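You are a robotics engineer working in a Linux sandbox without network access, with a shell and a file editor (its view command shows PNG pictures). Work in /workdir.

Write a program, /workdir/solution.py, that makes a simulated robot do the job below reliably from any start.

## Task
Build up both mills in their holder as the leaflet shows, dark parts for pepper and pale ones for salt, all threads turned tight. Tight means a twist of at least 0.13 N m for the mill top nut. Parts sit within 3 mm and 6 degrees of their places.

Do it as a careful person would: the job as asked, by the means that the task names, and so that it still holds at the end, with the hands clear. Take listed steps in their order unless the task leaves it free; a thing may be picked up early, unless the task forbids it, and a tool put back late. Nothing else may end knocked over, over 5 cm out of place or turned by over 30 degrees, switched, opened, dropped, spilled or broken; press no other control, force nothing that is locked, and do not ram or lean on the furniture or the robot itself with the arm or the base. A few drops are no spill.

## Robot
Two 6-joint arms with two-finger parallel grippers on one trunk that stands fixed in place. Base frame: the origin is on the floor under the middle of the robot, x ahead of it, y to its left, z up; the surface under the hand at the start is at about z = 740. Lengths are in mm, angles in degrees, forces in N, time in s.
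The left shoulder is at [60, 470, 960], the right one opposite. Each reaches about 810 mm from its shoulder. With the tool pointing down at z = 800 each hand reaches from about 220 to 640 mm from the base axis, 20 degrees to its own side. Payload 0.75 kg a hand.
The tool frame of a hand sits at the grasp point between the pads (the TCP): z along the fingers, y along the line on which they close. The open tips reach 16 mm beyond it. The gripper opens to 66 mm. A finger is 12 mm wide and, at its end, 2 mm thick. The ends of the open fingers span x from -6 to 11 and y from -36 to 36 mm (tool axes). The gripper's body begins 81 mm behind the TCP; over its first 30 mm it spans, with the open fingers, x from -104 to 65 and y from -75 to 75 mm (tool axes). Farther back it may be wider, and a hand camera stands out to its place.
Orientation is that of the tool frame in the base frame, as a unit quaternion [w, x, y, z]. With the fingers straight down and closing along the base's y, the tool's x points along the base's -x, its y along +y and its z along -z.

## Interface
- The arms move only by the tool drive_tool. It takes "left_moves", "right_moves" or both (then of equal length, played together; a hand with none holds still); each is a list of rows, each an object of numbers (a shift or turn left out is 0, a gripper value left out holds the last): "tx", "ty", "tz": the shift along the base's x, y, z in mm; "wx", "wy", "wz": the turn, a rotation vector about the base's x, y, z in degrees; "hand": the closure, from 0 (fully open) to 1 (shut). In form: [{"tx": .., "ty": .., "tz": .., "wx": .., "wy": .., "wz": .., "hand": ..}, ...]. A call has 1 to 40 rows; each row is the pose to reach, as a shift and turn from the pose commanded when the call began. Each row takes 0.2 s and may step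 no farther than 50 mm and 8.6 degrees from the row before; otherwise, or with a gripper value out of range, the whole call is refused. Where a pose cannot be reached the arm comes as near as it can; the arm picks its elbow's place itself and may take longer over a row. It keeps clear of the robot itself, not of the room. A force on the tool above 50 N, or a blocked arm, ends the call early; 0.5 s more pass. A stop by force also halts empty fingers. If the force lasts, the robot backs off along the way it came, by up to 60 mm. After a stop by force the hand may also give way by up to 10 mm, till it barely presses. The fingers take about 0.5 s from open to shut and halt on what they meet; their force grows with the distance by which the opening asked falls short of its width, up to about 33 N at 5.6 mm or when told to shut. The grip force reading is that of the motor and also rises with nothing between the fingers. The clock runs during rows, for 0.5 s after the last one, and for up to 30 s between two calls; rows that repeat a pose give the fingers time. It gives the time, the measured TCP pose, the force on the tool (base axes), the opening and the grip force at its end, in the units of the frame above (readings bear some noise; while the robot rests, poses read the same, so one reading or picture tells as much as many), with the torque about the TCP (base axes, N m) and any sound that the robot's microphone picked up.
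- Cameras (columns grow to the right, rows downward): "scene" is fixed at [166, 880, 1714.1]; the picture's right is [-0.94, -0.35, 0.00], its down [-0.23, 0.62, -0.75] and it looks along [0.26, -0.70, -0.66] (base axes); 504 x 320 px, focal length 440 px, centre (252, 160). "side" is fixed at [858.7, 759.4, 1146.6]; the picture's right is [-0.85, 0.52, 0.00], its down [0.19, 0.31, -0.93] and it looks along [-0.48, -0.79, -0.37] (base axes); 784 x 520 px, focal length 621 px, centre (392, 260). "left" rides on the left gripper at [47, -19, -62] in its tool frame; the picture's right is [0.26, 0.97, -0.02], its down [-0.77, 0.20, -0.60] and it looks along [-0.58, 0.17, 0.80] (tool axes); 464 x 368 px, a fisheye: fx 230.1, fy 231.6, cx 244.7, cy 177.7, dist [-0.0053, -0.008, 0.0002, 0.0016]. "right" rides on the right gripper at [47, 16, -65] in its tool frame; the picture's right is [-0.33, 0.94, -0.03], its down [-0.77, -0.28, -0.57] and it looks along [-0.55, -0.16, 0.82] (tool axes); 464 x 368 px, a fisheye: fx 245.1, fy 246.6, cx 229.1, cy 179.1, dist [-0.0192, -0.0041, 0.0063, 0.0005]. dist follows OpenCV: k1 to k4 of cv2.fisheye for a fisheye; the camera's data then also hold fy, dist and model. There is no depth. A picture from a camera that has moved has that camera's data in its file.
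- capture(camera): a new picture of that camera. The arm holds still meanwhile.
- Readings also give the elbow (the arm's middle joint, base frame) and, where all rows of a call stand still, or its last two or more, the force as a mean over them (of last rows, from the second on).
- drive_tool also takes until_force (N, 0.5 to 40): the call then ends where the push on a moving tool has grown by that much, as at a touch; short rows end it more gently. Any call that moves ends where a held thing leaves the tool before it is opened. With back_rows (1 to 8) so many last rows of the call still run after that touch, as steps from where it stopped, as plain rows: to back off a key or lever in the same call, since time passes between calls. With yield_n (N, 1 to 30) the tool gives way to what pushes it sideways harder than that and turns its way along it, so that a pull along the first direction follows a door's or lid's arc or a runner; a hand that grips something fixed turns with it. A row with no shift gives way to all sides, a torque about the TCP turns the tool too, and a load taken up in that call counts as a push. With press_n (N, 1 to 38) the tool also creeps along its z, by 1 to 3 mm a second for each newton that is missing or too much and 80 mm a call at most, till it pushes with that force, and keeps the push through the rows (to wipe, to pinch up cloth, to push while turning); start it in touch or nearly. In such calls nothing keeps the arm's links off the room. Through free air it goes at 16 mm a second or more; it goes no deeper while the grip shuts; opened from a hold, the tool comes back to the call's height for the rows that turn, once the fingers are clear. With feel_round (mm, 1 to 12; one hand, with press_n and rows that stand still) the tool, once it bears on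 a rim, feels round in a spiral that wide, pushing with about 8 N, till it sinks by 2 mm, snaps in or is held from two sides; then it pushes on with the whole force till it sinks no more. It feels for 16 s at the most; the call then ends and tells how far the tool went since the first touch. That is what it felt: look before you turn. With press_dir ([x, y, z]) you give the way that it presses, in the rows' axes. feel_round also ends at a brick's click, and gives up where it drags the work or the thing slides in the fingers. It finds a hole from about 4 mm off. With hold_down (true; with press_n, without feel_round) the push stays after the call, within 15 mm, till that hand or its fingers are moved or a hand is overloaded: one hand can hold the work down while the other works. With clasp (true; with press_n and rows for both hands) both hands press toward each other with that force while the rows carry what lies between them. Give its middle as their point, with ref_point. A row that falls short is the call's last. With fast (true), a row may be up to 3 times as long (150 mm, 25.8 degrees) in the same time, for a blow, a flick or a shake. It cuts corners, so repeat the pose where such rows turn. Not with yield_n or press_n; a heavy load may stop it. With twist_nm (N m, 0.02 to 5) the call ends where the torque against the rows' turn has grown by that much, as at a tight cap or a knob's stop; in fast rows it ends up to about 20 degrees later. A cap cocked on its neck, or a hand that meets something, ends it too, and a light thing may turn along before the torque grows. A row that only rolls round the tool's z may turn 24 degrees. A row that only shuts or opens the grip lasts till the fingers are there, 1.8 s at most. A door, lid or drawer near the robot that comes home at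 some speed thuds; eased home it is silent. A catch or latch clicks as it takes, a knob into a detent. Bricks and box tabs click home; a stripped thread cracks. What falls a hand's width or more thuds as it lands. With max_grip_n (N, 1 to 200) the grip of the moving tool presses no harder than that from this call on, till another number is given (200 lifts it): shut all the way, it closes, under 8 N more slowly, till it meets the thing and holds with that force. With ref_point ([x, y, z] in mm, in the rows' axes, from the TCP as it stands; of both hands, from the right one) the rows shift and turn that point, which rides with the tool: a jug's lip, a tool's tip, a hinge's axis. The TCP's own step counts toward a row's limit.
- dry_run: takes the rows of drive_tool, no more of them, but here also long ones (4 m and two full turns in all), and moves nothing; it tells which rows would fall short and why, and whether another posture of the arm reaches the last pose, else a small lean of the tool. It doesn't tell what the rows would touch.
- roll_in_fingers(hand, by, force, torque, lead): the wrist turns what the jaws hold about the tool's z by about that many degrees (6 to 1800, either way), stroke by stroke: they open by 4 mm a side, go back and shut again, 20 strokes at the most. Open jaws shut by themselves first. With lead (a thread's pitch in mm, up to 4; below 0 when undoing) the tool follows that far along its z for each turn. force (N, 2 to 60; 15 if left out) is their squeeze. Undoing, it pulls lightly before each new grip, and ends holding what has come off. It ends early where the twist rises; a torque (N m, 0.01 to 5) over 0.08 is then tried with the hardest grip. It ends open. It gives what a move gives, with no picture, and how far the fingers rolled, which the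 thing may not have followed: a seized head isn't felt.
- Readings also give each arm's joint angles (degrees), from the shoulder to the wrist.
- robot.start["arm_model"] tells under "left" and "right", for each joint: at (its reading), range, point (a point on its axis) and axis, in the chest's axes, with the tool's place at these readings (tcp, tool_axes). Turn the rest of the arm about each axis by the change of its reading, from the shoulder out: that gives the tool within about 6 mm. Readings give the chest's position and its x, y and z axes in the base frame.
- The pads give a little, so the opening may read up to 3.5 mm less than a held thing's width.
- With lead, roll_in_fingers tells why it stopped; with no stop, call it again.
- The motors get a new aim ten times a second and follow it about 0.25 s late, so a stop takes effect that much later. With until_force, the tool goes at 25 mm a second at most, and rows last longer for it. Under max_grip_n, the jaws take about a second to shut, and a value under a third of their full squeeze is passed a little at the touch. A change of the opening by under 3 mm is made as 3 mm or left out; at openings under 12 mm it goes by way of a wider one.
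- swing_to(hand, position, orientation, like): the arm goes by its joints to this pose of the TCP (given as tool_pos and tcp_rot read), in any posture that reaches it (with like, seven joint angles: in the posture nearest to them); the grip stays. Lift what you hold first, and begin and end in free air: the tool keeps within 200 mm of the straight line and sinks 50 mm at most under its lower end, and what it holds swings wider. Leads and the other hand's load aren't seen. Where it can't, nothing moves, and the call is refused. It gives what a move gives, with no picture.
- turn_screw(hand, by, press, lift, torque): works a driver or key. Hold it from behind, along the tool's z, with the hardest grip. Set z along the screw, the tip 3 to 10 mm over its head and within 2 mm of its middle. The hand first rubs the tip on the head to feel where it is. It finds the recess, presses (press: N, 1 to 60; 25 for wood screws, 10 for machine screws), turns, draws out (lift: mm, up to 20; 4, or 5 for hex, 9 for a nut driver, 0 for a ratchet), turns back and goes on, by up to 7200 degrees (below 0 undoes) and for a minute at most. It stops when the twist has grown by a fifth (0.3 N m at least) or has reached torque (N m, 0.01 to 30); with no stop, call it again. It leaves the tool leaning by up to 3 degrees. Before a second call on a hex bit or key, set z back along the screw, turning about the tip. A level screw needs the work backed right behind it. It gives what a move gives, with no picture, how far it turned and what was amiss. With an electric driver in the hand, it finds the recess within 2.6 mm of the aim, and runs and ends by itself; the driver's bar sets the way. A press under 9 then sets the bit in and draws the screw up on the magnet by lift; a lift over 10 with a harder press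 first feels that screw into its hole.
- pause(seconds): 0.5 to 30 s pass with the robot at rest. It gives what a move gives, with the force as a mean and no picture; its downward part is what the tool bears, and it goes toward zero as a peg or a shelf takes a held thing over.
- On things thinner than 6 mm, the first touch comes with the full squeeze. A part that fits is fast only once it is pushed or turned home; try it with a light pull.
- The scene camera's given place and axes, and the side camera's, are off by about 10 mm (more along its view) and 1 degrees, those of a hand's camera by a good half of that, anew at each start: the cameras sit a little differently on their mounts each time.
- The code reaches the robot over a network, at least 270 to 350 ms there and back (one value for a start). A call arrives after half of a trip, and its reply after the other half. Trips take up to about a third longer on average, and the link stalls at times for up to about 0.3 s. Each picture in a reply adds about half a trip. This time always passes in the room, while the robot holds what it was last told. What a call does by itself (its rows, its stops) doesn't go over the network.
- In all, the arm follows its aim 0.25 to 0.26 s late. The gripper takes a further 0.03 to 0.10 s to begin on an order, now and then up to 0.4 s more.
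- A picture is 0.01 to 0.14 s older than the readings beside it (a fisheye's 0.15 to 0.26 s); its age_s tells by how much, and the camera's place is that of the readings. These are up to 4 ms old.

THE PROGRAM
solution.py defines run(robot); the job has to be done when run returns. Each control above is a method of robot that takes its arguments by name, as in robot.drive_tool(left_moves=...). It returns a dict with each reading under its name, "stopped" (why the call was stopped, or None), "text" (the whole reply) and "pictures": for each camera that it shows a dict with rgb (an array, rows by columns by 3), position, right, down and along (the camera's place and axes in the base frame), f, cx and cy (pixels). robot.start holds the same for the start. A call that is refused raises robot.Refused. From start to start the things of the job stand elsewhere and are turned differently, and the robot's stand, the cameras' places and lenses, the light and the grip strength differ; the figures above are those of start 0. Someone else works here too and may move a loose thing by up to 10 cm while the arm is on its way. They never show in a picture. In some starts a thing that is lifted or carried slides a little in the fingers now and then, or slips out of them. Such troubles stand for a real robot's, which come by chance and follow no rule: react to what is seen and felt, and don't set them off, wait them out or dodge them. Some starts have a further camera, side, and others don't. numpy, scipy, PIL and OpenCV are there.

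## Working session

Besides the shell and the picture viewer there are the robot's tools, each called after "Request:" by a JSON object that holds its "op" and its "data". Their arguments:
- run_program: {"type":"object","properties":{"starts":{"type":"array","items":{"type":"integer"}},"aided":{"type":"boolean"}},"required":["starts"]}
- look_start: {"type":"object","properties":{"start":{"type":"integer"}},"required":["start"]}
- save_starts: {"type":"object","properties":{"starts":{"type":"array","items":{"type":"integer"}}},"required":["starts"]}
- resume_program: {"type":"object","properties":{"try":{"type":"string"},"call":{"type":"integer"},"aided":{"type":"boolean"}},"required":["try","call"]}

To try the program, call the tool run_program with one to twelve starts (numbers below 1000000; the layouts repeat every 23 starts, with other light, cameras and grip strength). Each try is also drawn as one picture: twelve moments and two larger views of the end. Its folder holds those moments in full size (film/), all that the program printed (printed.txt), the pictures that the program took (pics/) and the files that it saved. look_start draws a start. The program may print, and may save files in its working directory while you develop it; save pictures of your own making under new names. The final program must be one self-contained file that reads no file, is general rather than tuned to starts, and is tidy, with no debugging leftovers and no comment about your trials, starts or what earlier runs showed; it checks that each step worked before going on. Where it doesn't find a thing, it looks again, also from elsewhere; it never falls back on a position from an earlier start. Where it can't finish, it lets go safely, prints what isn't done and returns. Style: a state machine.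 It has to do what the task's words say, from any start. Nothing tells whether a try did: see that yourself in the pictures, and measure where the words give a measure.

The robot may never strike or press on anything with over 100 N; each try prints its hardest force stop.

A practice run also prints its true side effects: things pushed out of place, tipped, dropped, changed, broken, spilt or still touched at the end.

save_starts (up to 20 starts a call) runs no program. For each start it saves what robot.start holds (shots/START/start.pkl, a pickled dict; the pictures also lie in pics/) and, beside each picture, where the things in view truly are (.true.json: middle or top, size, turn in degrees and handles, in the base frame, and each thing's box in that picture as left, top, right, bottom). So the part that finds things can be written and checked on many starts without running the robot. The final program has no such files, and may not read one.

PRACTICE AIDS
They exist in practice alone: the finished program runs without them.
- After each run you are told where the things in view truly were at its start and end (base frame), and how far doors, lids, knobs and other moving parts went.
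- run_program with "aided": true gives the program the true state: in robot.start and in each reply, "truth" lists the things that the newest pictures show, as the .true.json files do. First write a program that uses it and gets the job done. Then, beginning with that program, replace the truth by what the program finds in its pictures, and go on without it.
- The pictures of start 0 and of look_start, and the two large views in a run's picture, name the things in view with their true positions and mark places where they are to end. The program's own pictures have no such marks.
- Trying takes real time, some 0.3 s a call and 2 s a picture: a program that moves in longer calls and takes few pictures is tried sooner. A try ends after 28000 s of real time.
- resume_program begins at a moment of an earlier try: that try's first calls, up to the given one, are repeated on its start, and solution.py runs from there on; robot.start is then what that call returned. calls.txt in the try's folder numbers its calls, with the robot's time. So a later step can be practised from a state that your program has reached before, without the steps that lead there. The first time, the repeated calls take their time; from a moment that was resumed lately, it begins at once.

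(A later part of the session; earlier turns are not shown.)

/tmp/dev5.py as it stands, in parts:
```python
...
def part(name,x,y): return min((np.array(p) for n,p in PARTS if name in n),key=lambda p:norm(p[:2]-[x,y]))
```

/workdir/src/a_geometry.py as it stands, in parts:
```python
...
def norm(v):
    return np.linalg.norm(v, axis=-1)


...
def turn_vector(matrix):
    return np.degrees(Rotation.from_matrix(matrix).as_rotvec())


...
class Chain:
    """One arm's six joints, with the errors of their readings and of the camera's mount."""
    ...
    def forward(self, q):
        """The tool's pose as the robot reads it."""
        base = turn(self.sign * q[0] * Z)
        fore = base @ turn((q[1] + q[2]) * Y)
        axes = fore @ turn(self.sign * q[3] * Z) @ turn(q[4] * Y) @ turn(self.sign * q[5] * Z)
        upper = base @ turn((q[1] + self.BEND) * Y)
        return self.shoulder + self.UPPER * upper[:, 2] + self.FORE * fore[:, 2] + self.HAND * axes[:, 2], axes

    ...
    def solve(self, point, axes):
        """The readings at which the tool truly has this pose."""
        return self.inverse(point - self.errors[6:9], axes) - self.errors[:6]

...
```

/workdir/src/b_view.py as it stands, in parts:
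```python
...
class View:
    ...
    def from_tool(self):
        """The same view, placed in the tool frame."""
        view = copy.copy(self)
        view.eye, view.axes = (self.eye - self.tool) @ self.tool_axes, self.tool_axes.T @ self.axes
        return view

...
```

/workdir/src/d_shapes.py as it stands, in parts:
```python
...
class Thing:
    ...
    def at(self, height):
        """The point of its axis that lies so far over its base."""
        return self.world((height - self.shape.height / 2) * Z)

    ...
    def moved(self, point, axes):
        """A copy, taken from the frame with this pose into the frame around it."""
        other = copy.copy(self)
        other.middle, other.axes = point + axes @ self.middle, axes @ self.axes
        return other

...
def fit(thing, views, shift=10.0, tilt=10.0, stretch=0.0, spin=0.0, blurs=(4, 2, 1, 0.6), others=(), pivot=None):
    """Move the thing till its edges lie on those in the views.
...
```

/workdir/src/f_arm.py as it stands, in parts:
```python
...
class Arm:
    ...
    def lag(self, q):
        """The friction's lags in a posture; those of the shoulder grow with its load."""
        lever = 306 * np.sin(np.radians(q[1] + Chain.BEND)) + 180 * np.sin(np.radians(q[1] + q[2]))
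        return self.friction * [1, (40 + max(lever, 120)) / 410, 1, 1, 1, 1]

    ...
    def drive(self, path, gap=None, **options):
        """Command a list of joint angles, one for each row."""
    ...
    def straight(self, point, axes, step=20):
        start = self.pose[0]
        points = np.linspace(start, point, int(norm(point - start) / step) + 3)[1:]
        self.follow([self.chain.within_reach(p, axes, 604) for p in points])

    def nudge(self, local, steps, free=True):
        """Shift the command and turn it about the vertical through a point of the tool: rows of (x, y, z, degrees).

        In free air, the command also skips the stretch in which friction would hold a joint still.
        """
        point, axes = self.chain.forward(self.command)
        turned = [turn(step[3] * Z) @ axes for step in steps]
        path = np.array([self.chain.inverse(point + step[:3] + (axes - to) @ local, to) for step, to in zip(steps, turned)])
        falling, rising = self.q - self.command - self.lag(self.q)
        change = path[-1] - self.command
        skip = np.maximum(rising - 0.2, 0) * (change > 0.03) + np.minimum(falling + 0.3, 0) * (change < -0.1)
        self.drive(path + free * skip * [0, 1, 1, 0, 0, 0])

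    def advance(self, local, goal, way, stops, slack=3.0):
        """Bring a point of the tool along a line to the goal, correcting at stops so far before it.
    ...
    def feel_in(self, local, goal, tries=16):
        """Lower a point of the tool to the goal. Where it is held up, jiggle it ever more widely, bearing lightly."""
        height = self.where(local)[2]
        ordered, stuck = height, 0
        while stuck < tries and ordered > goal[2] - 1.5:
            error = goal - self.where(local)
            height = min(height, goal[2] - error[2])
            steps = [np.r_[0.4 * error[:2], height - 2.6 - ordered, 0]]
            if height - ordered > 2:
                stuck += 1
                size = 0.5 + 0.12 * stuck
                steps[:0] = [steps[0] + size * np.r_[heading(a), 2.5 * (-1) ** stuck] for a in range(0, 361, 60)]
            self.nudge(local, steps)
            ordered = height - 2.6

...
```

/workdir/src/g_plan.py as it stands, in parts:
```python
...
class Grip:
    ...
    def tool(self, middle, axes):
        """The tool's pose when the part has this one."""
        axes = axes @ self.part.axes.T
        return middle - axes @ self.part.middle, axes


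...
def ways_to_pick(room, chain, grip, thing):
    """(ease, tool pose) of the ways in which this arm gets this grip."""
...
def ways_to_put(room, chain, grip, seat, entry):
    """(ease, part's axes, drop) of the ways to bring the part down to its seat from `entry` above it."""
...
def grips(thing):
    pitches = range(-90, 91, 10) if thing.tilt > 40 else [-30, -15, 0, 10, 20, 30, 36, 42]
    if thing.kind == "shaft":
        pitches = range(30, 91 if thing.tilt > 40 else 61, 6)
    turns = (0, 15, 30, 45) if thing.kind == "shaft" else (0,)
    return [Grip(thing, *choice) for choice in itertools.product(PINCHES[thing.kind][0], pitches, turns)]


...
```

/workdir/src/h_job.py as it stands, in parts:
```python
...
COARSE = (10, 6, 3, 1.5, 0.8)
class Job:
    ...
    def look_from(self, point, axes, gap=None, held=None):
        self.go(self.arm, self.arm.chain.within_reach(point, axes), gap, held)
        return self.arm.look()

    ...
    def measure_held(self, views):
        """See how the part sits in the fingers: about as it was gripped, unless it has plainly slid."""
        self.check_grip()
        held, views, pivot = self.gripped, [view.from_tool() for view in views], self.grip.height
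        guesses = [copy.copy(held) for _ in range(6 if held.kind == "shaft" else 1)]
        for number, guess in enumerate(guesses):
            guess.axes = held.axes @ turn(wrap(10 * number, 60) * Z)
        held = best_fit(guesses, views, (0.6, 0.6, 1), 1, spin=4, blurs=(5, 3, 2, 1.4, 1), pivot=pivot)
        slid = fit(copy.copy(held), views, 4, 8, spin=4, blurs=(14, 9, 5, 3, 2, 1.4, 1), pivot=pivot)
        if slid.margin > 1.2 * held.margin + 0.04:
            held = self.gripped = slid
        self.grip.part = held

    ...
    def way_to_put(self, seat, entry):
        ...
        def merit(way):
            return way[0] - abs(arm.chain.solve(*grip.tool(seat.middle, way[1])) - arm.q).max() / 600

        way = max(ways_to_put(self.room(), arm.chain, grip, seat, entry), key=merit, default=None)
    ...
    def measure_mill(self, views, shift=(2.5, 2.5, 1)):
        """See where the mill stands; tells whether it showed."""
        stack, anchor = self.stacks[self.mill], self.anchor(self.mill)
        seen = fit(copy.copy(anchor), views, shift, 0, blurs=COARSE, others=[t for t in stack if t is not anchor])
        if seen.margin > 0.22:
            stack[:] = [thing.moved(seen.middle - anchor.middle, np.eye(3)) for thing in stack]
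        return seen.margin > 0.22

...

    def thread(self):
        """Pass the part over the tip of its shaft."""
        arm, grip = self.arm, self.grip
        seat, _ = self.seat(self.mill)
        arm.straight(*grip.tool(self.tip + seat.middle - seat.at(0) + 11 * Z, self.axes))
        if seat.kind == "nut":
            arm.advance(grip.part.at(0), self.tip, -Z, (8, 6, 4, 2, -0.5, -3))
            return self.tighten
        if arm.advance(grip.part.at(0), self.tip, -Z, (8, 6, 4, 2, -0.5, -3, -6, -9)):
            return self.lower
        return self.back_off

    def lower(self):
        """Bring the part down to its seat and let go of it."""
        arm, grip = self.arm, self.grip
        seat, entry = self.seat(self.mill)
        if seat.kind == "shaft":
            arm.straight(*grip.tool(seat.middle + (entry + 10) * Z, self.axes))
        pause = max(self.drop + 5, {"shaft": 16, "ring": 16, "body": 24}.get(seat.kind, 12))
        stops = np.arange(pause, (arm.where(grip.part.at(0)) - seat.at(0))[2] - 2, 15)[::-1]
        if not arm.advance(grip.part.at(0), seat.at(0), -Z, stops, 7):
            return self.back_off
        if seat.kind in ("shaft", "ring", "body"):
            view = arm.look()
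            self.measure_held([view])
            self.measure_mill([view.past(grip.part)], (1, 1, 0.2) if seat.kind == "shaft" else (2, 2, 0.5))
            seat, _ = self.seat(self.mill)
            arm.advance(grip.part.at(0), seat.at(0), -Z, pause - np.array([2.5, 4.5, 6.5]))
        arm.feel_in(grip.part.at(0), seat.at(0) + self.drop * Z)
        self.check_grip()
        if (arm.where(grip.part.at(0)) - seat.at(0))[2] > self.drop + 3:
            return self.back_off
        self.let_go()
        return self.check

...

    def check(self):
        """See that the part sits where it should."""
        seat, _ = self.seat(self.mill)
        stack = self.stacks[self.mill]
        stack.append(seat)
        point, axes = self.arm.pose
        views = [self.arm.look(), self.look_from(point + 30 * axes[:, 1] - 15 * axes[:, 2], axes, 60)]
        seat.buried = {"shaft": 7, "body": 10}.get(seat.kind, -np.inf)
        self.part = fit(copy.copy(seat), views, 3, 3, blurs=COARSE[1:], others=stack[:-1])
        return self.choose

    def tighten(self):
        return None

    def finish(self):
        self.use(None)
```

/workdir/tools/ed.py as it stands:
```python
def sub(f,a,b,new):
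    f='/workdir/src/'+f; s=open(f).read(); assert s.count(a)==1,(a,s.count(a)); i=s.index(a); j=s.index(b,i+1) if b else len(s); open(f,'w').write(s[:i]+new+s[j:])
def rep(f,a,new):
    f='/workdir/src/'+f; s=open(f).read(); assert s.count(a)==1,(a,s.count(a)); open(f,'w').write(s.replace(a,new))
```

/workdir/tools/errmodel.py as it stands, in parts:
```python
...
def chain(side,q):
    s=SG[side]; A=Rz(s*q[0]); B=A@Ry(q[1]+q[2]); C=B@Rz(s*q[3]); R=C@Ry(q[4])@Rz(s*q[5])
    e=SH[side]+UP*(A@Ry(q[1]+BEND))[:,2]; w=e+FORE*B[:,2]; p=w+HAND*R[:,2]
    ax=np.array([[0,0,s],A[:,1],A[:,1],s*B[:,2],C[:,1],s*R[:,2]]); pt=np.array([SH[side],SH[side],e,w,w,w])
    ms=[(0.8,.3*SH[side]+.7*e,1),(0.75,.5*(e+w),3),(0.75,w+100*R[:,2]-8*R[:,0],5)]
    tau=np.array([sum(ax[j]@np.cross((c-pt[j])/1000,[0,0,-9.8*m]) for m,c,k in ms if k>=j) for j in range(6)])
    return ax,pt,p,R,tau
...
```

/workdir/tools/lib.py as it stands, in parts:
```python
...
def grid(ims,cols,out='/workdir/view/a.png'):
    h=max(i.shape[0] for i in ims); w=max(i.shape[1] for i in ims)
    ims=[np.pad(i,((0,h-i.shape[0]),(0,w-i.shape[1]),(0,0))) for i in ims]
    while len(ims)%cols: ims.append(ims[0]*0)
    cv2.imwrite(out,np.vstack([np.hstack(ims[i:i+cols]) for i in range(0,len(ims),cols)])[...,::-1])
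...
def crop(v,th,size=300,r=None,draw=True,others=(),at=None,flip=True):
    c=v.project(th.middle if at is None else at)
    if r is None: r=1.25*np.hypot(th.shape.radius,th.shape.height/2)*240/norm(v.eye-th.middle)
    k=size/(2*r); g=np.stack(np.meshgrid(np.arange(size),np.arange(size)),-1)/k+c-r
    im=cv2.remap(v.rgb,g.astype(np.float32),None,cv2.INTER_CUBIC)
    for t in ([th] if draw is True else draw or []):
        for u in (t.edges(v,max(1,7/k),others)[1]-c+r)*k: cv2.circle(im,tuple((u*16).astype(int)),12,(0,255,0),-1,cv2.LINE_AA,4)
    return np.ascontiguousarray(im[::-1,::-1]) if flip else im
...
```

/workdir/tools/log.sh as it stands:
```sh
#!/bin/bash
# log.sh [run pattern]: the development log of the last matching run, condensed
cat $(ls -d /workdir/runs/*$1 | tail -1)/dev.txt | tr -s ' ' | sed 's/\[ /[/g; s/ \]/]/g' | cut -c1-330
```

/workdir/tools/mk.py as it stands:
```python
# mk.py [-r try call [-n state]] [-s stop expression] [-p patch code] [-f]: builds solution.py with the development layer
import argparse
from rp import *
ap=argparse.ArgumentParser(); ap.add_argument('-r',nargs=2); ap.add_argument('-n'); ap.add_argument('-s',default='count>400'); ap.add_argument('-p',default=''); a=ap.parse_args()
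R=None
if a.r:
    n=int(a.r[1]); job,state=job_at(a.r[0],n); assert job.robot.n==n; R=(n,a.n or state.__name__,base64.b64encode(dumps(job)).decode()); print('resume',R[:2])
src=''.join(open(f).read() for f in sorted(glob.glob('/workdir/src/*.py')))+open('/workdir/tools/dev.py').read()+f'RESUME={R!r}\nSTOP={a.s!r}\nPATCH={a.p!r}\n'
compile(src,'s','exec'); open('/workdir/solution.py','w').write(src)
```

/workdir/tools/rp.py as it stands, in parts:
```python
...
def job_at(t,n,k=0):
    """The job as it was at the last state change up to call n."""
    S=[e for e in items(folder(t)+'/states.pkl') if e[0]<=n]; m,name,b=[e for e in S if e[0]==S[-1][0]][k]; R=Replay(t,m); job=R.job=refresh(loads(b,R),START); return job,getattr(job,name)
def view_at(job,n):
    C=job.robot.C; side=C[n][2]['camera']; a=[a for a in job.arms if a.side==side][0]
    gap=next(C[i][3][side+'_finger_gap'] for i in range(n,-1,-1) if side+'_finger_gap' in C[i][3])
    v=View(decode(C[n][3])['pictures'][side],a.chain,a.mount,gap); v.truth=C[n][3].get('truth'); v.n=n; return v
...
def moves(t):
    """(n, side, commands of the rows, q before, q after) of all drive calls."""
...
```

```bash
cd /workdir; bash tools/log.sh | grep "measure_held spring" | cut -c1-200; tools/py <<'E'
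job,st=job_at('023_start5',259)
ims=[]
for n in (247,254,257,259):
    v=view_at(job,n)
    if n==247: ims.append(crop(v,job.part,300,draw=False)); continue
    ims.append(crop(v.from_tool(),job.grip.part,300,draw=False))
    if n>254: ims.append(crop(v.from_tool(),job.grip.part,300))
ims.append(crop(v,job.stacks[job.mill][1],300,r=30,at=job.tip,draw=False)); ims.append(crop(v,job.stacks[job.mill][1],300,r=30,at=job.tip))
grid(ims,4)
print([t for t in v.truth if 'spring' in t['name']])
E
```

```text
 fit 254 measure_held spring [3.7 -0.2 11.8] moved [0.1 -0.2 0.4] tilt 1.5 m 0.09 true-fit [1.6 2.7 1.6] tilt 0
 fit 254 measure_held spring [1.8 0.2 14.3] moved [-1.8 0.2 2.8] tilt 5.7 m 0.16 true-fit [1.2 -0.7 2.4] tilt 0
 fit 259 measure_held spring [1.8 -0. 13.8] moved [0.1 -0.3 -0.5] tilt 1.2 m 0.15 true-fit [1. 3.3 1.2] tilt 6
 fit 259 measure_held spring [4. -0. 10.5] moved [2.2 -0.3 -3.8] tilt 5.2 m 0.18 true-fit [4.2 3.2 -0.6] tilt 6
 fit 272 measure_held spring [1.8 -0. 13.9] moved [0.1 -0.2 -0.5] tilt 0.9 m 0.15 true-fit [-0.2 2.7 1.2] tilt 6
 fit 272 measure_held spring [2.4 -0. 12.8] moved [0.7 -0.3 -1.5] tilt 0.3 m 0.18 true-fit [0.9 2.7 0.6] tilt 6
 fit 285 measure_held spring [1.8 -0. 13.8] moved [0. -0.3 -0.5] tilt 0.9 m 0.15 true-fit [0.7 2.9 1.1] tilt 6
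 fit 285 measure_held spring [1.8 -1.2 13.2] moved [0.1 -1.5 -1.1] tilt 5.8 m 0.19 true-fit [1.2 3.8 0.7] tilt 6
[{'name': 'mill spring', 'centre': [344.0, -41.0, 921.0], 'size': [12.0, 12.0, 28.0], 'yaw': -169.0, 'tilt': 6, 'foot_top_z': [907.0, 936.0]}, {'name': 'mill spring', 'centre': [524.0, -289.0, 753.0], 'size': [12.0, 12.0, 28.0], 'yaw': -73.0, 'tilt': 0, 'foot_top_z': [739.0, 767.0]}]
```

View /workdir/view/a.png

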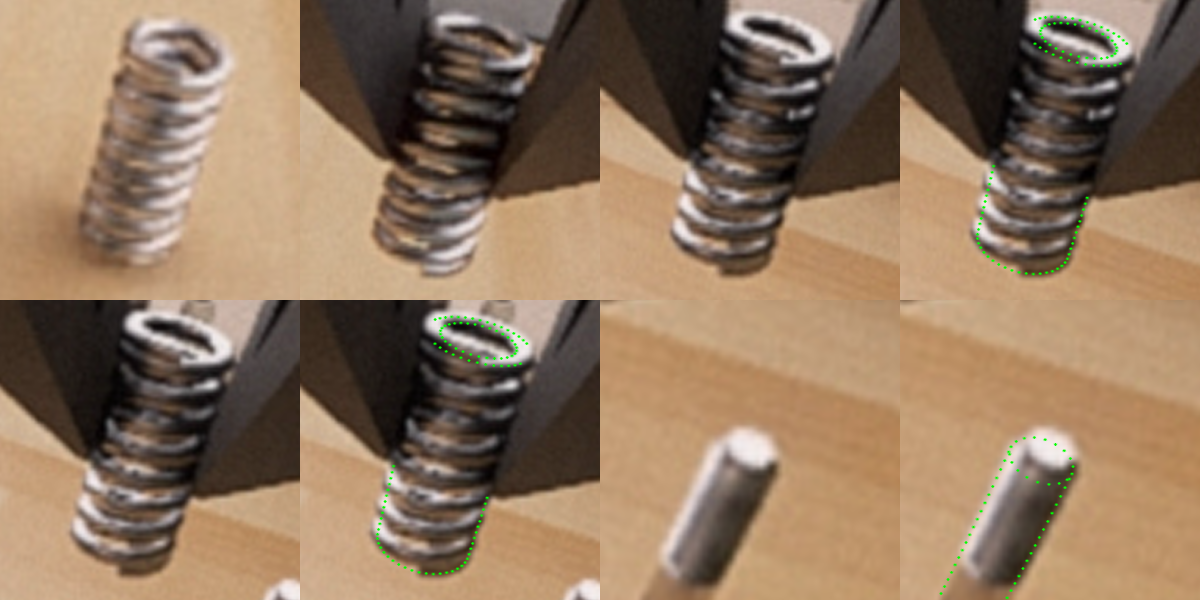

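```bash
cd /workdir; tools/py <<'E'
np.set_printoptions(precision=2,suppress=True)
M=moves('023_start5')
job,st=job_at('023_start5',259)
for n,side,cs,a,b in M:
    if 260<=n<=266 or 273<=n<=277 or 174<=n<=177 or 190<=n<=194 or n in(225,231,251): print(n,len(cs)-1,'q',b[1:3].round(),'dc',(cs[-1]-cs[0])[1:3],'dq',(b-a)[1:3],'e',(b-cs[-1])[1:3],job.arm.lag(b)[:,1])
job,st=job_at('023_start5',216)
seat,entry=job.seat(job.mill); print(job.drop,job.grip.pitch)
room=job.room([job.part],job.part.middle[0])
for g in grips(job.part): print(g.pitch,[round(e,1) for e,_ in ways_to_pick(room,job.arm.chain,g,job.part)],min([w[2] for w in ways_to_put(room,job.arm.chain,g,seat,entry)],default=None))
E
```

```text
174 4 q [28. 83.] dc [-5.37  7.4 ] dq [-3.86  7.04] e [2.15 0.11] [1.96 0.29]
175 1 q [28. 83.] dc [1.75 0.11] dq [0.12 0.21] e [0.52 0.21] [1.96 0.29]
176 1 q [29. 83.] dc [0.14 0.15] dq [ 0.12 -0.06] e [ 0.51 -0.  ] [1.96 0.29]
177 1 q [29. 83.] dc [0.18 0.15] dq [ 0.37 -0.  ] e [ 0.7  -0.15] [1.97 0.3 ]
190 3 q [42. 89.] dc [ 1.85 -0.02] dq [1.83 0.1 ] e [0.23 0.49] [2.05 0.31]
192 1 q [42. 89.] dc [ 0.6  -0.83] dq [ 0.79 -0.45] e [0.43 0.87] [2.06 0.31]
193 1 q [43. 88.] dc [ 0.17 -0.55] dq [ 0.15 -0.59] e [0.41 0.83] [2.07 0.31]
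194 1 q [43. 88.] dc [ 0.26 -0.04] dq [ 0.39 -0.33] e [0.54 0.53] [2.07 0.31]
225 1 q [22. 88.] dc [0.14 0.25] dq [0.24 0.03] e [ 0.54 -0.22] [1.84 0.28]
231 3 q [29. 94.] dc [1.52 0.66] dq [1.64 0.43] e [ 0.46 -0.18] [1.9  0.28]
251 2 q [41. 99.] dc [0.53 0.3 ] dq [0.32 0.61] e [ 0.1  -0.12] [1.94 0.29]
260 4 q [47. 44.] dc [  7.79 -14.11] dq [  6.44 -13.03] e [-0.1   2.04] [2.34 0.35]
261 1 q [47. 44.] dc [0.09 1.89] dq [ 0.56 -0.15] e [0.37 0.01] [2.35 0.35]
262 1 q [49. 42.] dc [ 0.96 -2.82] dq [ 1.09 -2.1 ] e [0.5  0.73] [2.36 0.35]
263 1 q [49. 42.] dc [0.07 0.01] dq [ 0.25 -0.47] e [0.68 0.25] [2.37 0.35]
264 1 q [49. 42.] dc [-0.1   0.59] dq [-0.01  0.08] e [ 0.77 -0.27] [2.37 0.35]
265 1 q [49. 42.] dc [-1.42  1.03] dq [-0.07  0.67] e [ 2.12 -0.63] [2.37 0.35]
266 1 q [48. 45.] dc [-0.53  1.79] dq [-0.9   2.19] e [ 1.75 -0.23] [2.35 0.35]
273 4 q [47. 44.] dc [  6.16 -11.82] dq [  5.39 -10.75] e [0.28 1.27] [2.34 0.35]
274 1 q [48. 44.] dc [0.03 1.28] dq [0.58 0.07] e [0.83 0.06] [2.35 0.35]
275 1 q [48. 43.] dc [ 1.11 -2.63] dq [ 0.48 -1.22] e [0.21 1.47] [2.36 0.35]
276 1 q [48. 43.] dc [-2.    1.69] dq [ 0.   -0.07] e [ 2.21 -0.3 ] [2.36 0.35]
277 1 q [48. 43.] dc [0.02 0.44] dq [0.16 0.05] e [ 2.36 -0.69] [2.36 0.35]
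54 10
-30 [] 66
-15 [np.float64(0.1), np.float64(0.1)] 54
0 [] 54
10 [np.float64(0.1), np.float64(0.4), np.float64(0.1), np.float64(0.3)] 54
20 [np.float64(0.2)] 54
30 [] 30
36 [] 18
42 [] 18
```

```bash
cd /workdir; tools/py <<'E'
np.set_printoptions(precision=2,suppress=True)
L=[]
for t in ('021_start5','023_start5'):
  for n,side,cs,a,b in moves(t):
    ch=Chain(side); d=ch.forward(cs[-1])[0]-ch.forward(cs[0])[0]
    if len(cs)==2: L.append((norm(d),n,d,ch.forward(b)[0]-ch.forward(a)[0],turn_vector(ch.forward(b)[1]@ch.forward(a)[1].T)))
for l in sorted(L,key=lambda l:l[0])[:12]: print('%.2f'%l[0],*l[1:])
E
ls runs/01[4-8]*; head -30 runs/018_start5/printed.txt | cut -c1-200
```

```text
0.00 213 [-0. -0. -0.] [0. 0. 0.] [0. 0. 0.]
0.09 220 [-0.09  0.02 -0.02] [ 0. -0. -0.] [0.07 0.01 0.14]
0.13 193 [-0.06  0.11  0.  ] [ 0.  -0.1 -0. ] [-0. -0. -0.]
0.24 211 [-0.18 -0.03 -0.16] [ 0.  -0.  -0.1] [-0. -0. -0.]
0.29 202 [-0.25 -0.03  0.14] [-0.2 -0.6  0.1] [-0. -0. -0.]
0.36 294 [-0.14 -0.25 -0.21] [0. 0. 0.] [0. 0. 0.]
0.36 372 [-0.24  0.09  0.25] [0. 0. 0.] [0. 0. 0.]
0.40 305 [-0.38 -0.01  0.12] [ 0.  -0.  -0.1] [0.07 0.01 0.14]
0.44 400 [ 0.01 -0.07 -0.44] [-0.  -0.   0.1] [0.09 0.09 0.07]
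0.48 496 [-0.46 -0.04 -0.14] [ 0.  -0.4  0.1] [-0.08 -0.13 -0.05]
0.50 476 [ 0.24 -0.26  0.34] [0. 0. 0.] [0. 0. 0.]
0.52 356 [-0.02  0.13 -0.5 ] [-0.1 -0.   0.4] [ 0.14 -0.12  0.05]
runs/014_start5:
calls.txt
film
film.png
log.pkl
pics
printed.txt
solution.py

runs/015_start5:
calls.txt
film
film.png
log.pkl
pics
printed.txt
solution.py

runs/016_start5:
calls.txt
film
film.png
log.pkl
pics
printed.txt
solution.py

runs/017_start5:
calls.pkl
calls.txt
dev.txt
film
film.png
pics
printed.txt
solution.py
states.pkl

runs/018_start5:
calls.pkl
calls.txt
dev.txt
film
film.png
pics
printed.txt
solution.py
states.pkl
crash ile "solution.py", line 1360, in run
    state=job.step(state) if hasattr(job,'step') else state()
                                                      ~~~~~^^
  File "solution.py", line 1167, in tow
    raise Trouble("the holder didn't come along")
<run_path>.Trouble: the holder didn't come along
```

```bash
cd /workdir; for r in 014 015 016; do echo == $r; sed -n '/^def run/,$p' runs/${r}_start5/solution.py | cut -c1-220 | tail -14; done
```

```text
== 014
    L,R=dev_arms(robot); k=1.046
    c=part('shaft',608,-288); g=c+Z*(127-75.45)*k
    A=attitude(5,30); p=g-A@PINCH
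    go(R,p+60*Z,A,gap=30); line(R,p+25*Z); snap(R,'hover'); line(R,p); line(R,p); print(R.pose[0]-p)
    R.drive([R.command]*2,0); print(R.gap)
    line(R,p+130*Z); snap(R,'held')
    foot=np.array([330,-30,TABLE+170.])
    for az in (65,):
        A=attitude(az,30); go(R,foot+127*k*Z-A@PINCH,A)
    for pitch,dz in((60,-5),(80,-20)):
        B=attitude(-60,pitch); go(L,foot-heading(-60)*45+dz*Z,B); snap(L,'foot')
    B=attitude(-60,40); go(L,foot-heading(-60)*45+0*Z,B); snap(L,'foot')
    snap(R,'held')
    home(L)
== 015
    L,R=dev_arms(robot); k=1.046
    c=part('shaft',608,-288); g=c+Z*(127-75.45)*k
    A=attitude(5,30); p=g-A@PINCH
    go(R,p+60*Z,A,gap=30); line(R,p+25*Z); snap(R,'hover'); line(R,p); line(R,p); print(R.pose[0]-p)
    R.drive([R.command]*2,0); print(R.gap)
    line(R,p+130*Z); snap(R,'held')
    foot=np.array([470,-60,TABLE+140.])
    for az in (65,):
        A=attitude(az,30); go(R,foot+127*k*Z-A@PINCH,A)
    for pitch,dz in((55,-10),(75,-25)):
        B=attitude(-25,pitch); go(L,foot-heading(-25)*45+dz*Z,B); snap(L,'foot')
    B=attitude(-25,40); go(L,foot-heading(-25)*45+0*Z,B); snap(L,'foot')
    snap(R,'held')
    home(L)
== 016
def run(robot):
    L,R=dev_arms(robot); rng=np.random.default_rng(1); D=[]
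    for a,p,A in((R,[330,0,800],attitude(20,40)),(R,[330,0,900],attitude(60,0)),(R,[640,-300,950],attitude(15,30)),(L,[330,0,900],attitude(-60,20))):
        p=np.array(p,float); go(a,p+60*Z,A); line(a,p); c0=a.command.copy(); rec=[(a.command,a.q)]
        amp=np.array([.8,1.6,1.3,1,1,1.]); mid=c0-np.array([0,.7,.4,0,0,0])
        for t in np.r_[np.linspace(.5,1,4),np.linspace(1,-1,15)[1:],np.linspace(-1,1,15)[1:],-.6,-.7,-1,.6,.7,1,1,1]:
            a.drive([mid+t*amp]*2); rec.append((a.command,a.q))
        D.append(rec); line(a,np.r_[p[:2],980]); home(a)
    pickle.dump(D,open('log.pkl','wb'))
```

```bash
cd /workdir/tools; python3 mk.py -r 021_start5 168 -s 'True' -p '
a=job.arm
for rows,still,size in((1,0,2),(4,0,2),(10,0,2),(20,0,2),(1,0,.6),(1,3,2)):
    job.go(a,a.chain.solve(np.array([400,-330,960.]),attitude(20,10)),held=job.grip.part)
    p,A=a.pose; a.straight(p+[0,10,-20],A); D=[]
    for i in range(14):
        v=size*np.array([0,.45,-.9,0]); a.nudge(np.zeros(3),list(np.linspace(0,v,rows+1)[1:])+[v]*still,False); D.append(a.pose[0]-i*v[:3])
    D=np.array(D); say(rows,still,size,"sd",["%.2f"%x for x in D.std(0)],"step sd",["%.2f"%x for x in np.diff(D,axis=0).std(0)],(D-D.mean(0))[:,1])
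'
```

```text
resume (168, 'aim')
```

Request:
{"op": "resume_program", "data": {"try": "021_start5", "call": 168, "aided": true}}

```text
start 5: the program ran to its end; ended at 524 s after 96 calls; force stops 0; side effects: mills ring pepper is still touched; picture: runs/024_start5/film.png
truly, at the start (base frame, mm): mill holder middle [512.0, -58.0, 746.0], turned -82.0 degrees; pepper grinder shaft middle [612.0, -284.0, 818.0], turned 159.0 degrees; pepper grinder ring middle [415.0, -412.0, 747.0], turned 97.0 degrees; mill spring middle [448.0, 342.0, 745.0], turned -91.0 degrees; pepper mill body middle [561.0, 306.0, 792.0], turned -24.0 degrees; shaft guide middle [434.0, 165.0, 748.0], turned -140.0 degrees; pepper mill head middle [552.0, -393.0, 757.0], turned 127.0 degrees; salt grinder shaft middle [622.0, 142.0, 818.0], turned -30.0 degrees; salt grinder ring middle [620.0, -202.0, 739.0], turned -46.0 degrees; mill spring middle [524.0, -289.0, 753.0], turned -73.0 degrees; salt mill body middle [504.0, -240.0, 792.0], turned 28.0 degrees; shaft guide middle [635.0, 259.0, 748.0], turned -159.0 degrees; salt mill head middle [561.0, 173.0, 757.0], turned 160.0 degrees; mill top nut middle [564.0, 237.0, 749.0], turned -170.0 degrees; mill top nut middle [434.0, -246.0, 749.0], turned 71.0 degrees; parts board middle [542.0, 208.0, 742.0], turned -88.0 degrees
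truly, at the end (base frame, mm): mill holder middle [346.0, -9.0, 746.0], turned -92.0 degrees; pepper grinder shaft middle [352.0, 45.0, 825.0], turned -153.0 degrees; pepper grinder ring middle [402.0, -304.0, 900.0], turned 173.0 degrees; mill spring middle [448.0, 342.0, 745.0], turned -91.0 degrees; pepper mill body middle [561.0, 306.0, 792.0], turned -24.0 degrees; shaft guide middle [433.0, 165.0, 748.0], turned -140.0 degrees; pepper mill head middle [552.0, -393.0, 757.0], turned 127.0 degrees; salt grinder shaft middle [349.0, -64.0, 825.0], turned -35.0 degrees; salt grinder ring middle [620.0, -202.0, 739.0], turned -46.0 degrees; mill spring middle [524.0, -289.0, 753.0], turned -73.0 degrees; salt mill body middle [504.0, -240.0, 792.0], turned 28.0 degrees; shaft guide middle [635.0, 259.0, 748.0], turned -159.0 degrees; salt mill head middle [561.0, 173.0, 757.0], turned 160.0 degrees; mill top nut middle [564.0, 237.0, 749.0], turned -170.0 degrees; mill top nut middle [434.0, -246.0, 749.0], turned 71.0 degrees; parts board middle [521.0, -336.0, 742.0], turned -102.0 degrees
```

```bash
cd /workdir; bash tools/log.sh
```

```text
1 0 2 sd ['0.42', '0.35', '0.56'] step sd ['0.43', '0.38', '0.58'] [-0.1 0.3 -0.2 -0.1 0.8 0.5 0.3 -0.1 -0. 0.1 -0.4 -0.3 -0.5 -0.3]
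4 0 2 sd ['0.52', '0.46', '0.62'] step sd ['0.58', '0.61', '0.93'] [-0.4 0.3 -0.1 0.3 1.1 0.3 0.3 -0.2 -0.7 0.4 -0.5 -0.4 -0.2 -0.1]
10 0 2 sd ['0.35', '0.37', '0.62'] step sd ['0.54', '0.47', '0.84'] [-0.5 -0.5 0.3 0.2 0. -0.5 0.1 0.2 -0.6 -0.2 0.5 0.3 0.6 -0.]
20 0 2 sd ['0.44', '0.23', '0.31'] step sd ['0.41', '0.33', '0.44'] [0.3 -0.1 -0.3 -0.3 0.1 0.1 -0.3 0.2 -0.1 0. 0.1 -0. -0.2 0.5]
1 0 0.6 sd ['0.52', '0.34', '0.41'] step sd ['0.31', '0.25', '0.44'] [0.6 0.3 0.2 0.6 0.3 0. 0.1 -0.2 -0.4 -0.1 -0.4 -0.2 -0.5 -0.3]
1 3 2 sd ['0.37', '0.25', '0.38'] step sd ['0.31', '0.35', '0.55'] [0.1 -0.1 -0.1 0. 0.4 0.2 -0.1 0.5 -0.1 0.1 -0.2 -0.6 -0.1 0.1]
264 156s aim 2 gap 34.7
```

```bash
cd /workdir/tools; python3 - <<'E'
from ed import *
rep('f_arm.py','skip = np.maximum(rising - 0.2, 0) * (change > 0.03) + np.minimum(falling + 0.3, 0) * (change < -0.1)\n        self.drive(path + free * skip * [0, 1, 1, 0, 0, 0])',
 'skip = np.maximum(rising - 0.2, 0) * (change > 0.05) + np.minimum(falling + 0.3, 0) * (change < -0.2)\n        self.drive(path + free * skip * [0, 1, 0.6, 0, 0, 0])')
rep('f_arm.py','self.nudge(local, steps)\n','self.nudge(local, steps, not stuck)\n')
rep('h_job.py','if slid.margin > 1.2 * held.margin + 0.04:','if slid.margin > max(0.25, held.margin + 0.1):')
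rep('h_job.py','''            return way[0] - abs(arm.chain.solve(*grip.tool(seat.middle, way[1])) - arm.q).max() / 600
''','''            q = arm.chain.solve(*grip.tool(seat.middle, way[1]))
            return way[0] + min(q[2], 75) / 150 - abs(q - arm.q).max() / 600
''')
sub('h_job.py','    def thread(','    def lower(','''    def thread(self):
        """Pass the part over the tip of its shaft; where it lands on the tip, try again a little beside."""
        arm, grip = self.arm, self.grip
        seat, _ = self.seat(self.mill)
        point, axes = grip.tool(self.tip + seat.middle - seat.at(0) + 13 * Z, self.axes)
        for ahead, aside in ((0, 0), (-1.5, 0), (1.5, 0), (0, 1.5), (0, -1.5)):
            tip = self.tip + ahead * np.cross(axes[:, 1], Z) + aside * axes[:, 1]
            arm.straight(point, axes)
            arm.advance(grip.part.at(0), tip, -Z, (10, 8, 6, 4), 9)
            if seat.kind == "nut":
                arm.advance(grip.part.at(0), tip, -Z, (2, -0.5, -3))
                return self.tighten
            if arm.advance(grip.part.at(0), tip, -Z, (2, -0.5, -3, -5.5, -8)):
                return self.lower
        return self.back_off

''')
sub('h_job.py','    def check(','    def tighten(','''    def check(self):
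        """See that the part sits where it should; one that sits askew is loose again."""
        arm, stack = self.arm, self.stacks[self.mill]
        point, axes = arm.pose
        views = [self.look_from(point + side * axes[:, 1], axes, 60) for side in (-15, 15)]
        stack.append(self.seat(self.mill)[0])
        self.measure_mill(views)
        seat = stack.pop()
        seat.buried = {"shaft": 7, "ring": 3, "body": 10}.get(seat.kind, -np.inf)
        home = fit(copy.copy(seat), views, (1, 1, 0.4), 1, blurs=COARSE[2:], others=stack, pivot=0)
        askew = fit(seat.moved(4 * Z, np.eye(3)), views, 4, 6, blurs=COARSE, others=stack, pivot=0)
        stack.append(home)
        return self.choose

''')
E
python3 mk.py -r 023_start5 240 -s 'name=="tighten" or count>90 or name=="back_off" and times>1'
```

```text
resume (240, 'choose')
```

Request:
{"op": "resume_program", "data": {"try": "023_start5", "call": 240, "aided": true}}

```text
start 5: the program ran to its end; ended at 1105 s after 431 calls; force stops 0; side effects: mills knob salt is still touched; picture: runs/025_start5/film.png
truly, at the start (base frame, mm): mill holder middle [512.0, -58.0, 746.0], turned -82.0 degrees; pepper grinder shaft middle [612.0, -284.0, 818.0], turned 159.0 degrees; pepper grinder ring middle [415.0, -412.0, 747.0], turned 97.0 degrees; mill spring middle [448.0, 342.0, 745.0], turned -91.0 degrees; pepper mill body middle [561.0, 306.0, 792.0], turned -24.0 degrees; shaft guide middle [434.0, 165.0, 748.0], turned -140.0 degrees; pepper mill head middle [552.0, -393.0, 757.0], turned 127.0 degrees; salt grinder shaft middle [622.0, 142.0, 818.0], turned -30.0 degrees; salt grinder ring middle [620.0, -202.0, 739.0], turned -46.0 degrees; mill spring middle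 [524.0, -289.0, 753.0], turned -73.0 degrees; salt mill body middle [504.0, -240.0, 792.0], turned 28.0 degrees; shaft guide middle [635.0, 259.0, 748.0], turned -159.0 degrees; salt mill head middle [561.0, 173.0, 757.0], turned 160.0 degrees; mill top nut middle [564.0, 237.0, 749.0], turned -170.0 degrees; mill top nut middle [434.0, -246.0, 749.0], turned 71.0 degrees; parts board middle [542.0, 208.0, 742.0], turned -88.0 degrees
truly, at the end (base frame, mm): mill holder middle [346.0, -9.0, 746.0], turned -92.0 degrees; pepper grinder shaft middle [353.0, 45.0, 825.0], turned -152.0 degrees; pepper grinder ring middle [353.0, 45.0, 761.0], turned -176.0 degrees; mill spring middle [349.0, -65.0, 782.0], turned 162.0 degrees; pepper mill body middle [353.0, 46.0, 806.0], turned -84.0 degrees; shaft guide middle [354.0, 45.0, 860.0], turned 163.0 degrees; pepper mill head middle [353.0, 45.0, 876.0], turned 79.0 degrees; salt grinder shaft middle [350.0, -64.0, 825.0], turned -31.0 degrees; salt mill body middle [349.0, -65.0, 806.0], turned 72.0 degrees; shaft guide middle [350.0, -65.0, 860.0], turned 133.0 degrees; salt mill head middle [351.0, -65.0, 876.0], turned 145.0 degrees; mill top nut middle [564.0, 237.0, 749.0], turned -170.0 degrees; mill top nut middle [351.0, -62.0, 913.0], turned 98.0 degrees; parts board middle [521.0, -336.0, 742.0], turned -102.0 degrees; parts board middle [542.0, 209.0, 742.0], turned -88.0 degrees; mill leaflet middle [784.0, -109.0, 864.0], turned -88.0 degrees
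```

```bash
cd /workdir; bash tools/log.sh | grep -v "choose\|measure_held\|measure_mill\|adv.*True\| thread\| lower\|fit.*pick" | cut -c1-250 | head -130
```

```text
240 1s pick 4 left salt spring None [445.7 339.2 744.9] pitch 36 h 17 
254 18s aim 4 gap 11.4
 fit 259 measure_rod shaft [344.8 -67.6 824.5] moved [0.6 -1.2 0.1] tilt 0.6 m 0.51 true-fit [3.2 3.6 0.5] tilt 0 dyaw 1
 feel 280 (-0.6 0.8 1.4) (-0.3 0.2 -1.4) (-0.0 -0.1 -4.8)
282 59s check 4
 fit 286 check spring [344.3 -66.9 782.] moved [-0.4 0.8 -0.] tilt 0.5 m 0.18 true-fit [3.7 3.9 -0.] tilt 0
 fit 286 check spring [343.8 -66.6 781.9] moved [-0.9 1.2 -4.2] tilt 3.7 m 0.24 true-fit [4.2 3.6 0.1] tilt 0
286 62s pick 5 right pepper spring None [518.5 -291.8 752.4] pitch 36 h 17 
300 78s aim 5 gap 10.9
 fit 305 measure_rod shaft [349.2 43.2 824.2] moved [-0.5 0.1 0.1] tilt 0.4 m 0.53 true-fit [3.8 1.8 0.8] tilt 0 dyaw -1
 feel 326 (-0.5 -0.9 1.5) (-0.7 -0.6 -2.7) (0.2 -0.0 -4.1)
328 121s check 5
 fit 332 check spring [349.3 43.1 781.] moved [0.4 0. 0.2] tilt 1.0 m 0.20 true-fit [4.7 1.9 1.] tilt 0
 fit 332 check spring [347.8 42.7 780.5] moved [-1.1 -0.4 -4.3] tilt 8.6 m 0.22 true-fit [6.2 2.3 1.5] tilt 0
332 124s pick 6 right salt body salt [500.1 -242.4 790.5] pitch 10 h 86 
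344 137s aim 6 gap 49.0
 fit 348 measure_rod shaft [344.3 -66.1 825.4] moved [-0.4 0.4 -0.1] tilt 0.5 m 0.20 true-fit [3.7 2.1 -0.4] tilt 0 dyaw 1
 feel 377 (-0.2 -0.4 14.8) (-0.4 -0.5 12.1) (0.1 0.1 9.1) (-0.0 -0.1 6.4) (0.0 -0.3 3.9) (-0.2 -0.1 0.5) (0.2 0.1 -0.9)
379 173s check 6
 fit 383 check body [344.8 -67.2 805.6] moved [0.2 -0.1 -0.] tilt 0.4 m 0.33 true-fit [3.2 4.2 0.4] tilt 0
 fit 383 check body [344.9 -67.3 805.6] moved [0.3 -0.3 -4.] tilt 0.6 m 0.33 true-fit [3.1 4.3 0.4] tilt 0
383 176s pick 7 left pepper body pepper [558.3 303.4 790.] pitch 10 h 86 
396 190s aim 7 gap 48.3
 fit 401 measure_rod shaft [350. 42.3 824.4] moved [0.5 -0. 0.] tilt 0.3 m 0.32 true-fit [3. 2.7 0.6] tilt 0 dyaw -1
 feel 431 (0.1 0.5 13.6) (-0.1 1.0 11.1) (0.0 0.5 9.1) (0.1 0.5 6.6) (0.3 0.6 4.0) (0.4 0.6 1.2) (0.4 0.1 1.0) (1.5 -2.3 0.9)
433 241s check 7
 fit 437 check body [349.5 43.2 805.9] moved [-0.5 0.3 0.1] tilt 0.7 m 0.34 true-fit [3.5 2.8 0.1] tilt 0
 fit 437 check body [349.3 43.4 806.1] moved [-0.7 0.5 -3.8] tilt 1.0 m 0.34 true-fit [3.7 2.6 -0.1] tilt 0
437 245s pick 8 left pepper guide None [430.9 162.2 746.9] pitch 20 h 11 
449 257s aim 8 gap 16.8
 fit 453 measure_rod shaft [350.2 42.7 824.7] moved [-0.5 -0.2 -0.] tilt 0.4 m 0.30 true-fit [2.8 2.3 0.3] tilt 0 dyaw -1
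 feel 487 (-0.1 0.9 8.6) (0.3 0.3 6.5) (0.3 0.0 3.9) (0.1 0.7 1.9) (0.5 0.5 1.8) (0.7 -0.6 1.7) (0.7 -1.2 1.6) (-0.2 -0.6 1.2) (0.2 -1.4 1.2) (-0.8 0.2 1.5) (-0.1 -1.4 1.1) (-1.1 0.4 1.4) (0.2 -1.4 1.2) (-0.6 0.2 1.6) (0.0 -1.3 1.3) (-0.7 0.2 1.6) (0
489 415s check 8
 fit 493 check guide [350.3 42.6 861.3] moved [-0.8 0.4 0.9] tilt 1.5 m 0.33 true-fit [3.7 3.4 -1.3] tilt 0
 fit 493 check guide [349.5 42.5 862.6] moved [-1.5 0.3 -1.8] tilt 1.8 m 0.38 true-fit [4.5 3.5 -2.6] tilt 0
493 419s pick 9 left salt guide None [632.2 256.4 745.5] pitch 20 h 11 
505 430s aim 9 gap 16.8
 fit 510 measure_rod shaft [345. -66.9 824.5] moved [-0. -0.5 -0.4] tilt 0.2 m 0.24 true-fit [3. 2.9 0.5] tilt 0 dyaw 1
 feel 541 (-0.1 0.4 9.1) (-0.7 0.8 5.2) (-0.6 0.4 2.1) (0.0 -0.9 1.7) (0.7 -2.2 1.5) (-0.3 -0.8 1.5) (-0.1 -2.0 1.5) (0.0 -0.5 1.5) (-0.1 -0.1 1.3) (-0.5 0.5 1.4) (-0.3 -0.4 1.3) (-0.0 0.5 1.4) (0.0 -0.8 1.1) (-0.2 -0.8 1.2) (-0.5 -0.6 1.1) (-0.3 -1.
543 564s check 9
 fit 547 check guide [345.2 -67.9 860.8] moved [-0.9 -0.8 0.7] tilt 1.8 m 0.18 true-fit [4.8 2.9 -0.8] tilt 0
 fit 547 check guide [344.5 -66.7 862.8] moved [-1.6 0.3 -1.3] tilt 4.9 m 0.25 true-fit [5.5 1.7 -2.8] tilt 0
547 568s pick 10 right pepper head pepper [547.3 -395.9 756.3] pitch 10 h 15 
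561 585s aim 10 gap 49.0
 fit 566 measure_rod shaft [349.5 42.8 824.6] moved [-0.1 0.6 -0.2] tilt 0.4 m 0.36 true-fit [3.5 2.2 0.4] tilt 0 dyaw 0
 feel 582 (-1.7 -1.6 6.2) (-0.9 -1.1 1.1) (0.9 -0.1 -0.3) (1.5 0.2 -0.4)
584 624s check 10
 fit 588 check head [349. 41.8 875.3] moved [-1. -0.3 -0.5] tilt 0.5 m 0.41 true-fit [4. 3.2 0.7] tilt 0
 fit 588 check head [349. 41.9 875.1] moved [-0.9 -0.3 -4.7] tilt 0.7 m 0.41 true-fit [4. 3.1 0.9] tilt 0
588 627s pick 11 left salt head salt [558.2 169.9 756.2] pitch 20 h 15 
602 643s aim 11 gap 48.6
 fit 607 measure_rod shaft [346.2 -68. 824.2] moved [-0.2 -0.8 -0.2] tilt 0.1 m 0.30 true-fit [2.8 4. 0.8] tilt 0 dyaw 1
 feel 639 (-0.1 0.2 10.0) (0.0 0.3 6.0) (-0.7 1.1 2.2) (-0.1 -0.5 1.9) (0.1 -1.9 1.7) (-0.4 -2.8 1.5) (-0.3 -1.4 1.9) (-0.1 -1.4 1.7) (-0.6 -0.8 1.5) (-0.4 -1.5 1.4) (-0.6 -0.2 1.5) (-0.9 -1.3 1.7) (-0.4 0.3 1.5) (-0.0 -1.0 1.4) (-1.3 1.1 1.6) (1.0 -
641 813s check 11
 fit 645 check head [347.2 -68.5 876.6] moved [0.8 -0.8 0.4] tilt 0.5 m 0.33 true-fit [3.8 2.5 -0.6] tilt 0
 fit 645 check head [347.1 -68.4 876.8] moved [0.8 -0.7 -3.4] tilt 0.6 m 0.33 true-fit [3.9 2.4 -0.8] tilt 0
645 817s pick 12 right salt nut None [430.4 -248.3 748.4] pitch 0 h 10 
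659 831s aim 12 gap 23.5
 fit 663 measure_rod shaft [346.5 -67.2 825.3] moved [-0.1 0.6 -0.1] tilt 0.3 m 0.20 true-fit [3.5 2.2 -0.3] tilt 1 dyaw 1
671 847s tighten 12
```

```bash
cd /workdir; bash tools/log.sh | tail -8 | cut -c1-200; cd tools; python3 mk.py -r 025_start5 671 -s 'True' -p '
a=job.arm
def show():
    a.look(); say(a.pose[0],a.q[5],a.gap,[(t["name"][:12],t["centre"],t["yaw"],t.get("tilt")) for t in robot.truth if norm(np.array(t["centre"][:2])-[350,-50])<50 and t["name"].split()[-1] in("nut","holder","shaft")])
show()
for by in(180,360,360,720,720):
    t=time.time(); r=robot.roll_in_fingers(hand=a.side,by=by,force=15,torque=0.17,lead=1.5); a.note(r); say(time.time()-t,r["text"][:600].replace("\n"," ") if by==180 else "", list(r) if by==180 else ""); show()
    if "twist" in r["text"].split("time_s")[0] and by>360: break
'
```

```text
 fit 663 measure_held nut [-0.9 0.2 11.3] moved [-0.1 0.2 -0.1] tilt 1.0 m 0.42 true-fit [3.4 2.8 1.3] tilt 1
 fit 663 measure_held nut [-0.9 0.2 11.2] moved [-0.1 0.2 -0.1] tilt 1.6 m 0.42 true-fit [3.4 2.9 1.3] tilt 1
 fit 663 measure_mill body [346. -64.8 806.2] moved [-0.7 3.1 0.] tilt 0.4 m 0.11 true-fit [3. -0.2 -0.2] tilt 0
 fit 663 measure_rod shaft [346.5 -67.2 825.3] moved [-0.1 0.6 -0.1] tilt 0.3 m 0.20 true-fit [3.5 2.2 -0.3] tilt 1 dyaw 1
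663 838s thread 12
 adv 668 True (-0.5 0.3 10.0) (-0.8 -0.2 5.5) (-1.4 -1.0 4.2) (-0.7 -0.6 3.0)
 adv 671 True (-0.6 0.1 2.5) (0.1 1.1 1.5) (1.1 2.2 -1.2)
671 847s tighten 12
resume (671, 'tighten')
```

Request:
{"op": "resume_program", "data": {"try": "025_start5", "call": 671, "aided": true}}

```text
start 5: the program ran to its end; ended at 1138 s after 11 calls; force stops 0; side effects: the hand isn't clear of mills shaft salt; picture: runs/026_start5/film.png
truly, at the start (base frame, mm): mill holder middle [512.0, -58.0, 746.0], turned -82.0 degrees; pepper grinder shaft middle [612.0, -284.0, 818.0], turned 159.0 degrees; pepper grinder ring middle [415.0, -412.0, 747.0], turned 97.0 degrees; mill spring middle [448.0, 342.0, 745.0], turned -91.0 degrees; pepper mill body middle [561.0, 306.0, 792.0], turned -24.0 degrees; shaft guide middle [434.0, 165.0, 748.0], turned -140.0 degrees; pepper mill head middle [552.0, -393.0, 757.0], turned 127.0 degrees; salt grinder shaft middle [622.0, 142.0, 818.0], turned -30.0 degrees; salt grinder ring middle [620.0, -202.0, 739.0], turned -46.0 degrees; mill spring middle [524.0, -289.0, 753.0], turned -73.0 degrees; salt mill body middle [504.0, -240.0, 792.0], turned 28.0 degrees; shaft guide middle [635.0, 259.0, 748.0], turned -159.0 degrees; salt mill head middle [561.0, 173.0, 757.0], turned 160.0 degrees; mill top nut middle [564.0, 237.0, 749.0], turned -170.0 degrees; mill top nut middle [434.0, -246.0, 749.0], turned 71.0 degrees; parts board middle [542.0, 208.0, 742.0], turned -88.0 degrees
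truly, at the end (base frame, mm): mill holder middle [346.0, -9.0, 746.0], turned -92.0 degrees; pepper grinder shaft middle [353.0, 45.0, 825.0], turned -152.0 degrees; pepper grinder ring middle [353.0, 45.0, 761.0], turned -176.0 degrees; mill spring middle [348.0, -63.0, 782.0], turned 161.0 degrees; pepper mill body middle [353.0, 46.0, 806.0], turned -86.0 degrees; shaft guide middle [354.0, 45.0, 860.0], turned 166.0 degrees; pepper mill head middle [353.0, 45.0, 876.0], turned 79.0 degrees; salt grinder shaft middle [349.0, -64.0, 825.0], turned -32.0 degrees; salt grinder ring middle [348.0, -64.0, 761.0], turned 101.0 degrees; salt mill body middle [349.0, -65.0, 806.0], turned 70.0 degrees; shaft guide middle [349.0, -64.0, 860.0], turned 136.0 degrees; salt mill head middle [349.0, -64.0, 876.0], turned 144.0 degrees; mill top nut middle [564.0, 237.0, 749.0], turned -170.0 degrees; mill top nut middle [497.0, -40.0, 741.0], turned -29.0 degrees; parts board middle [521.0, -336.0, 742.0], turned -102.0 degrees; parts board middle [542.0, 209.0, 742.0], turned -88.0 degrees
```

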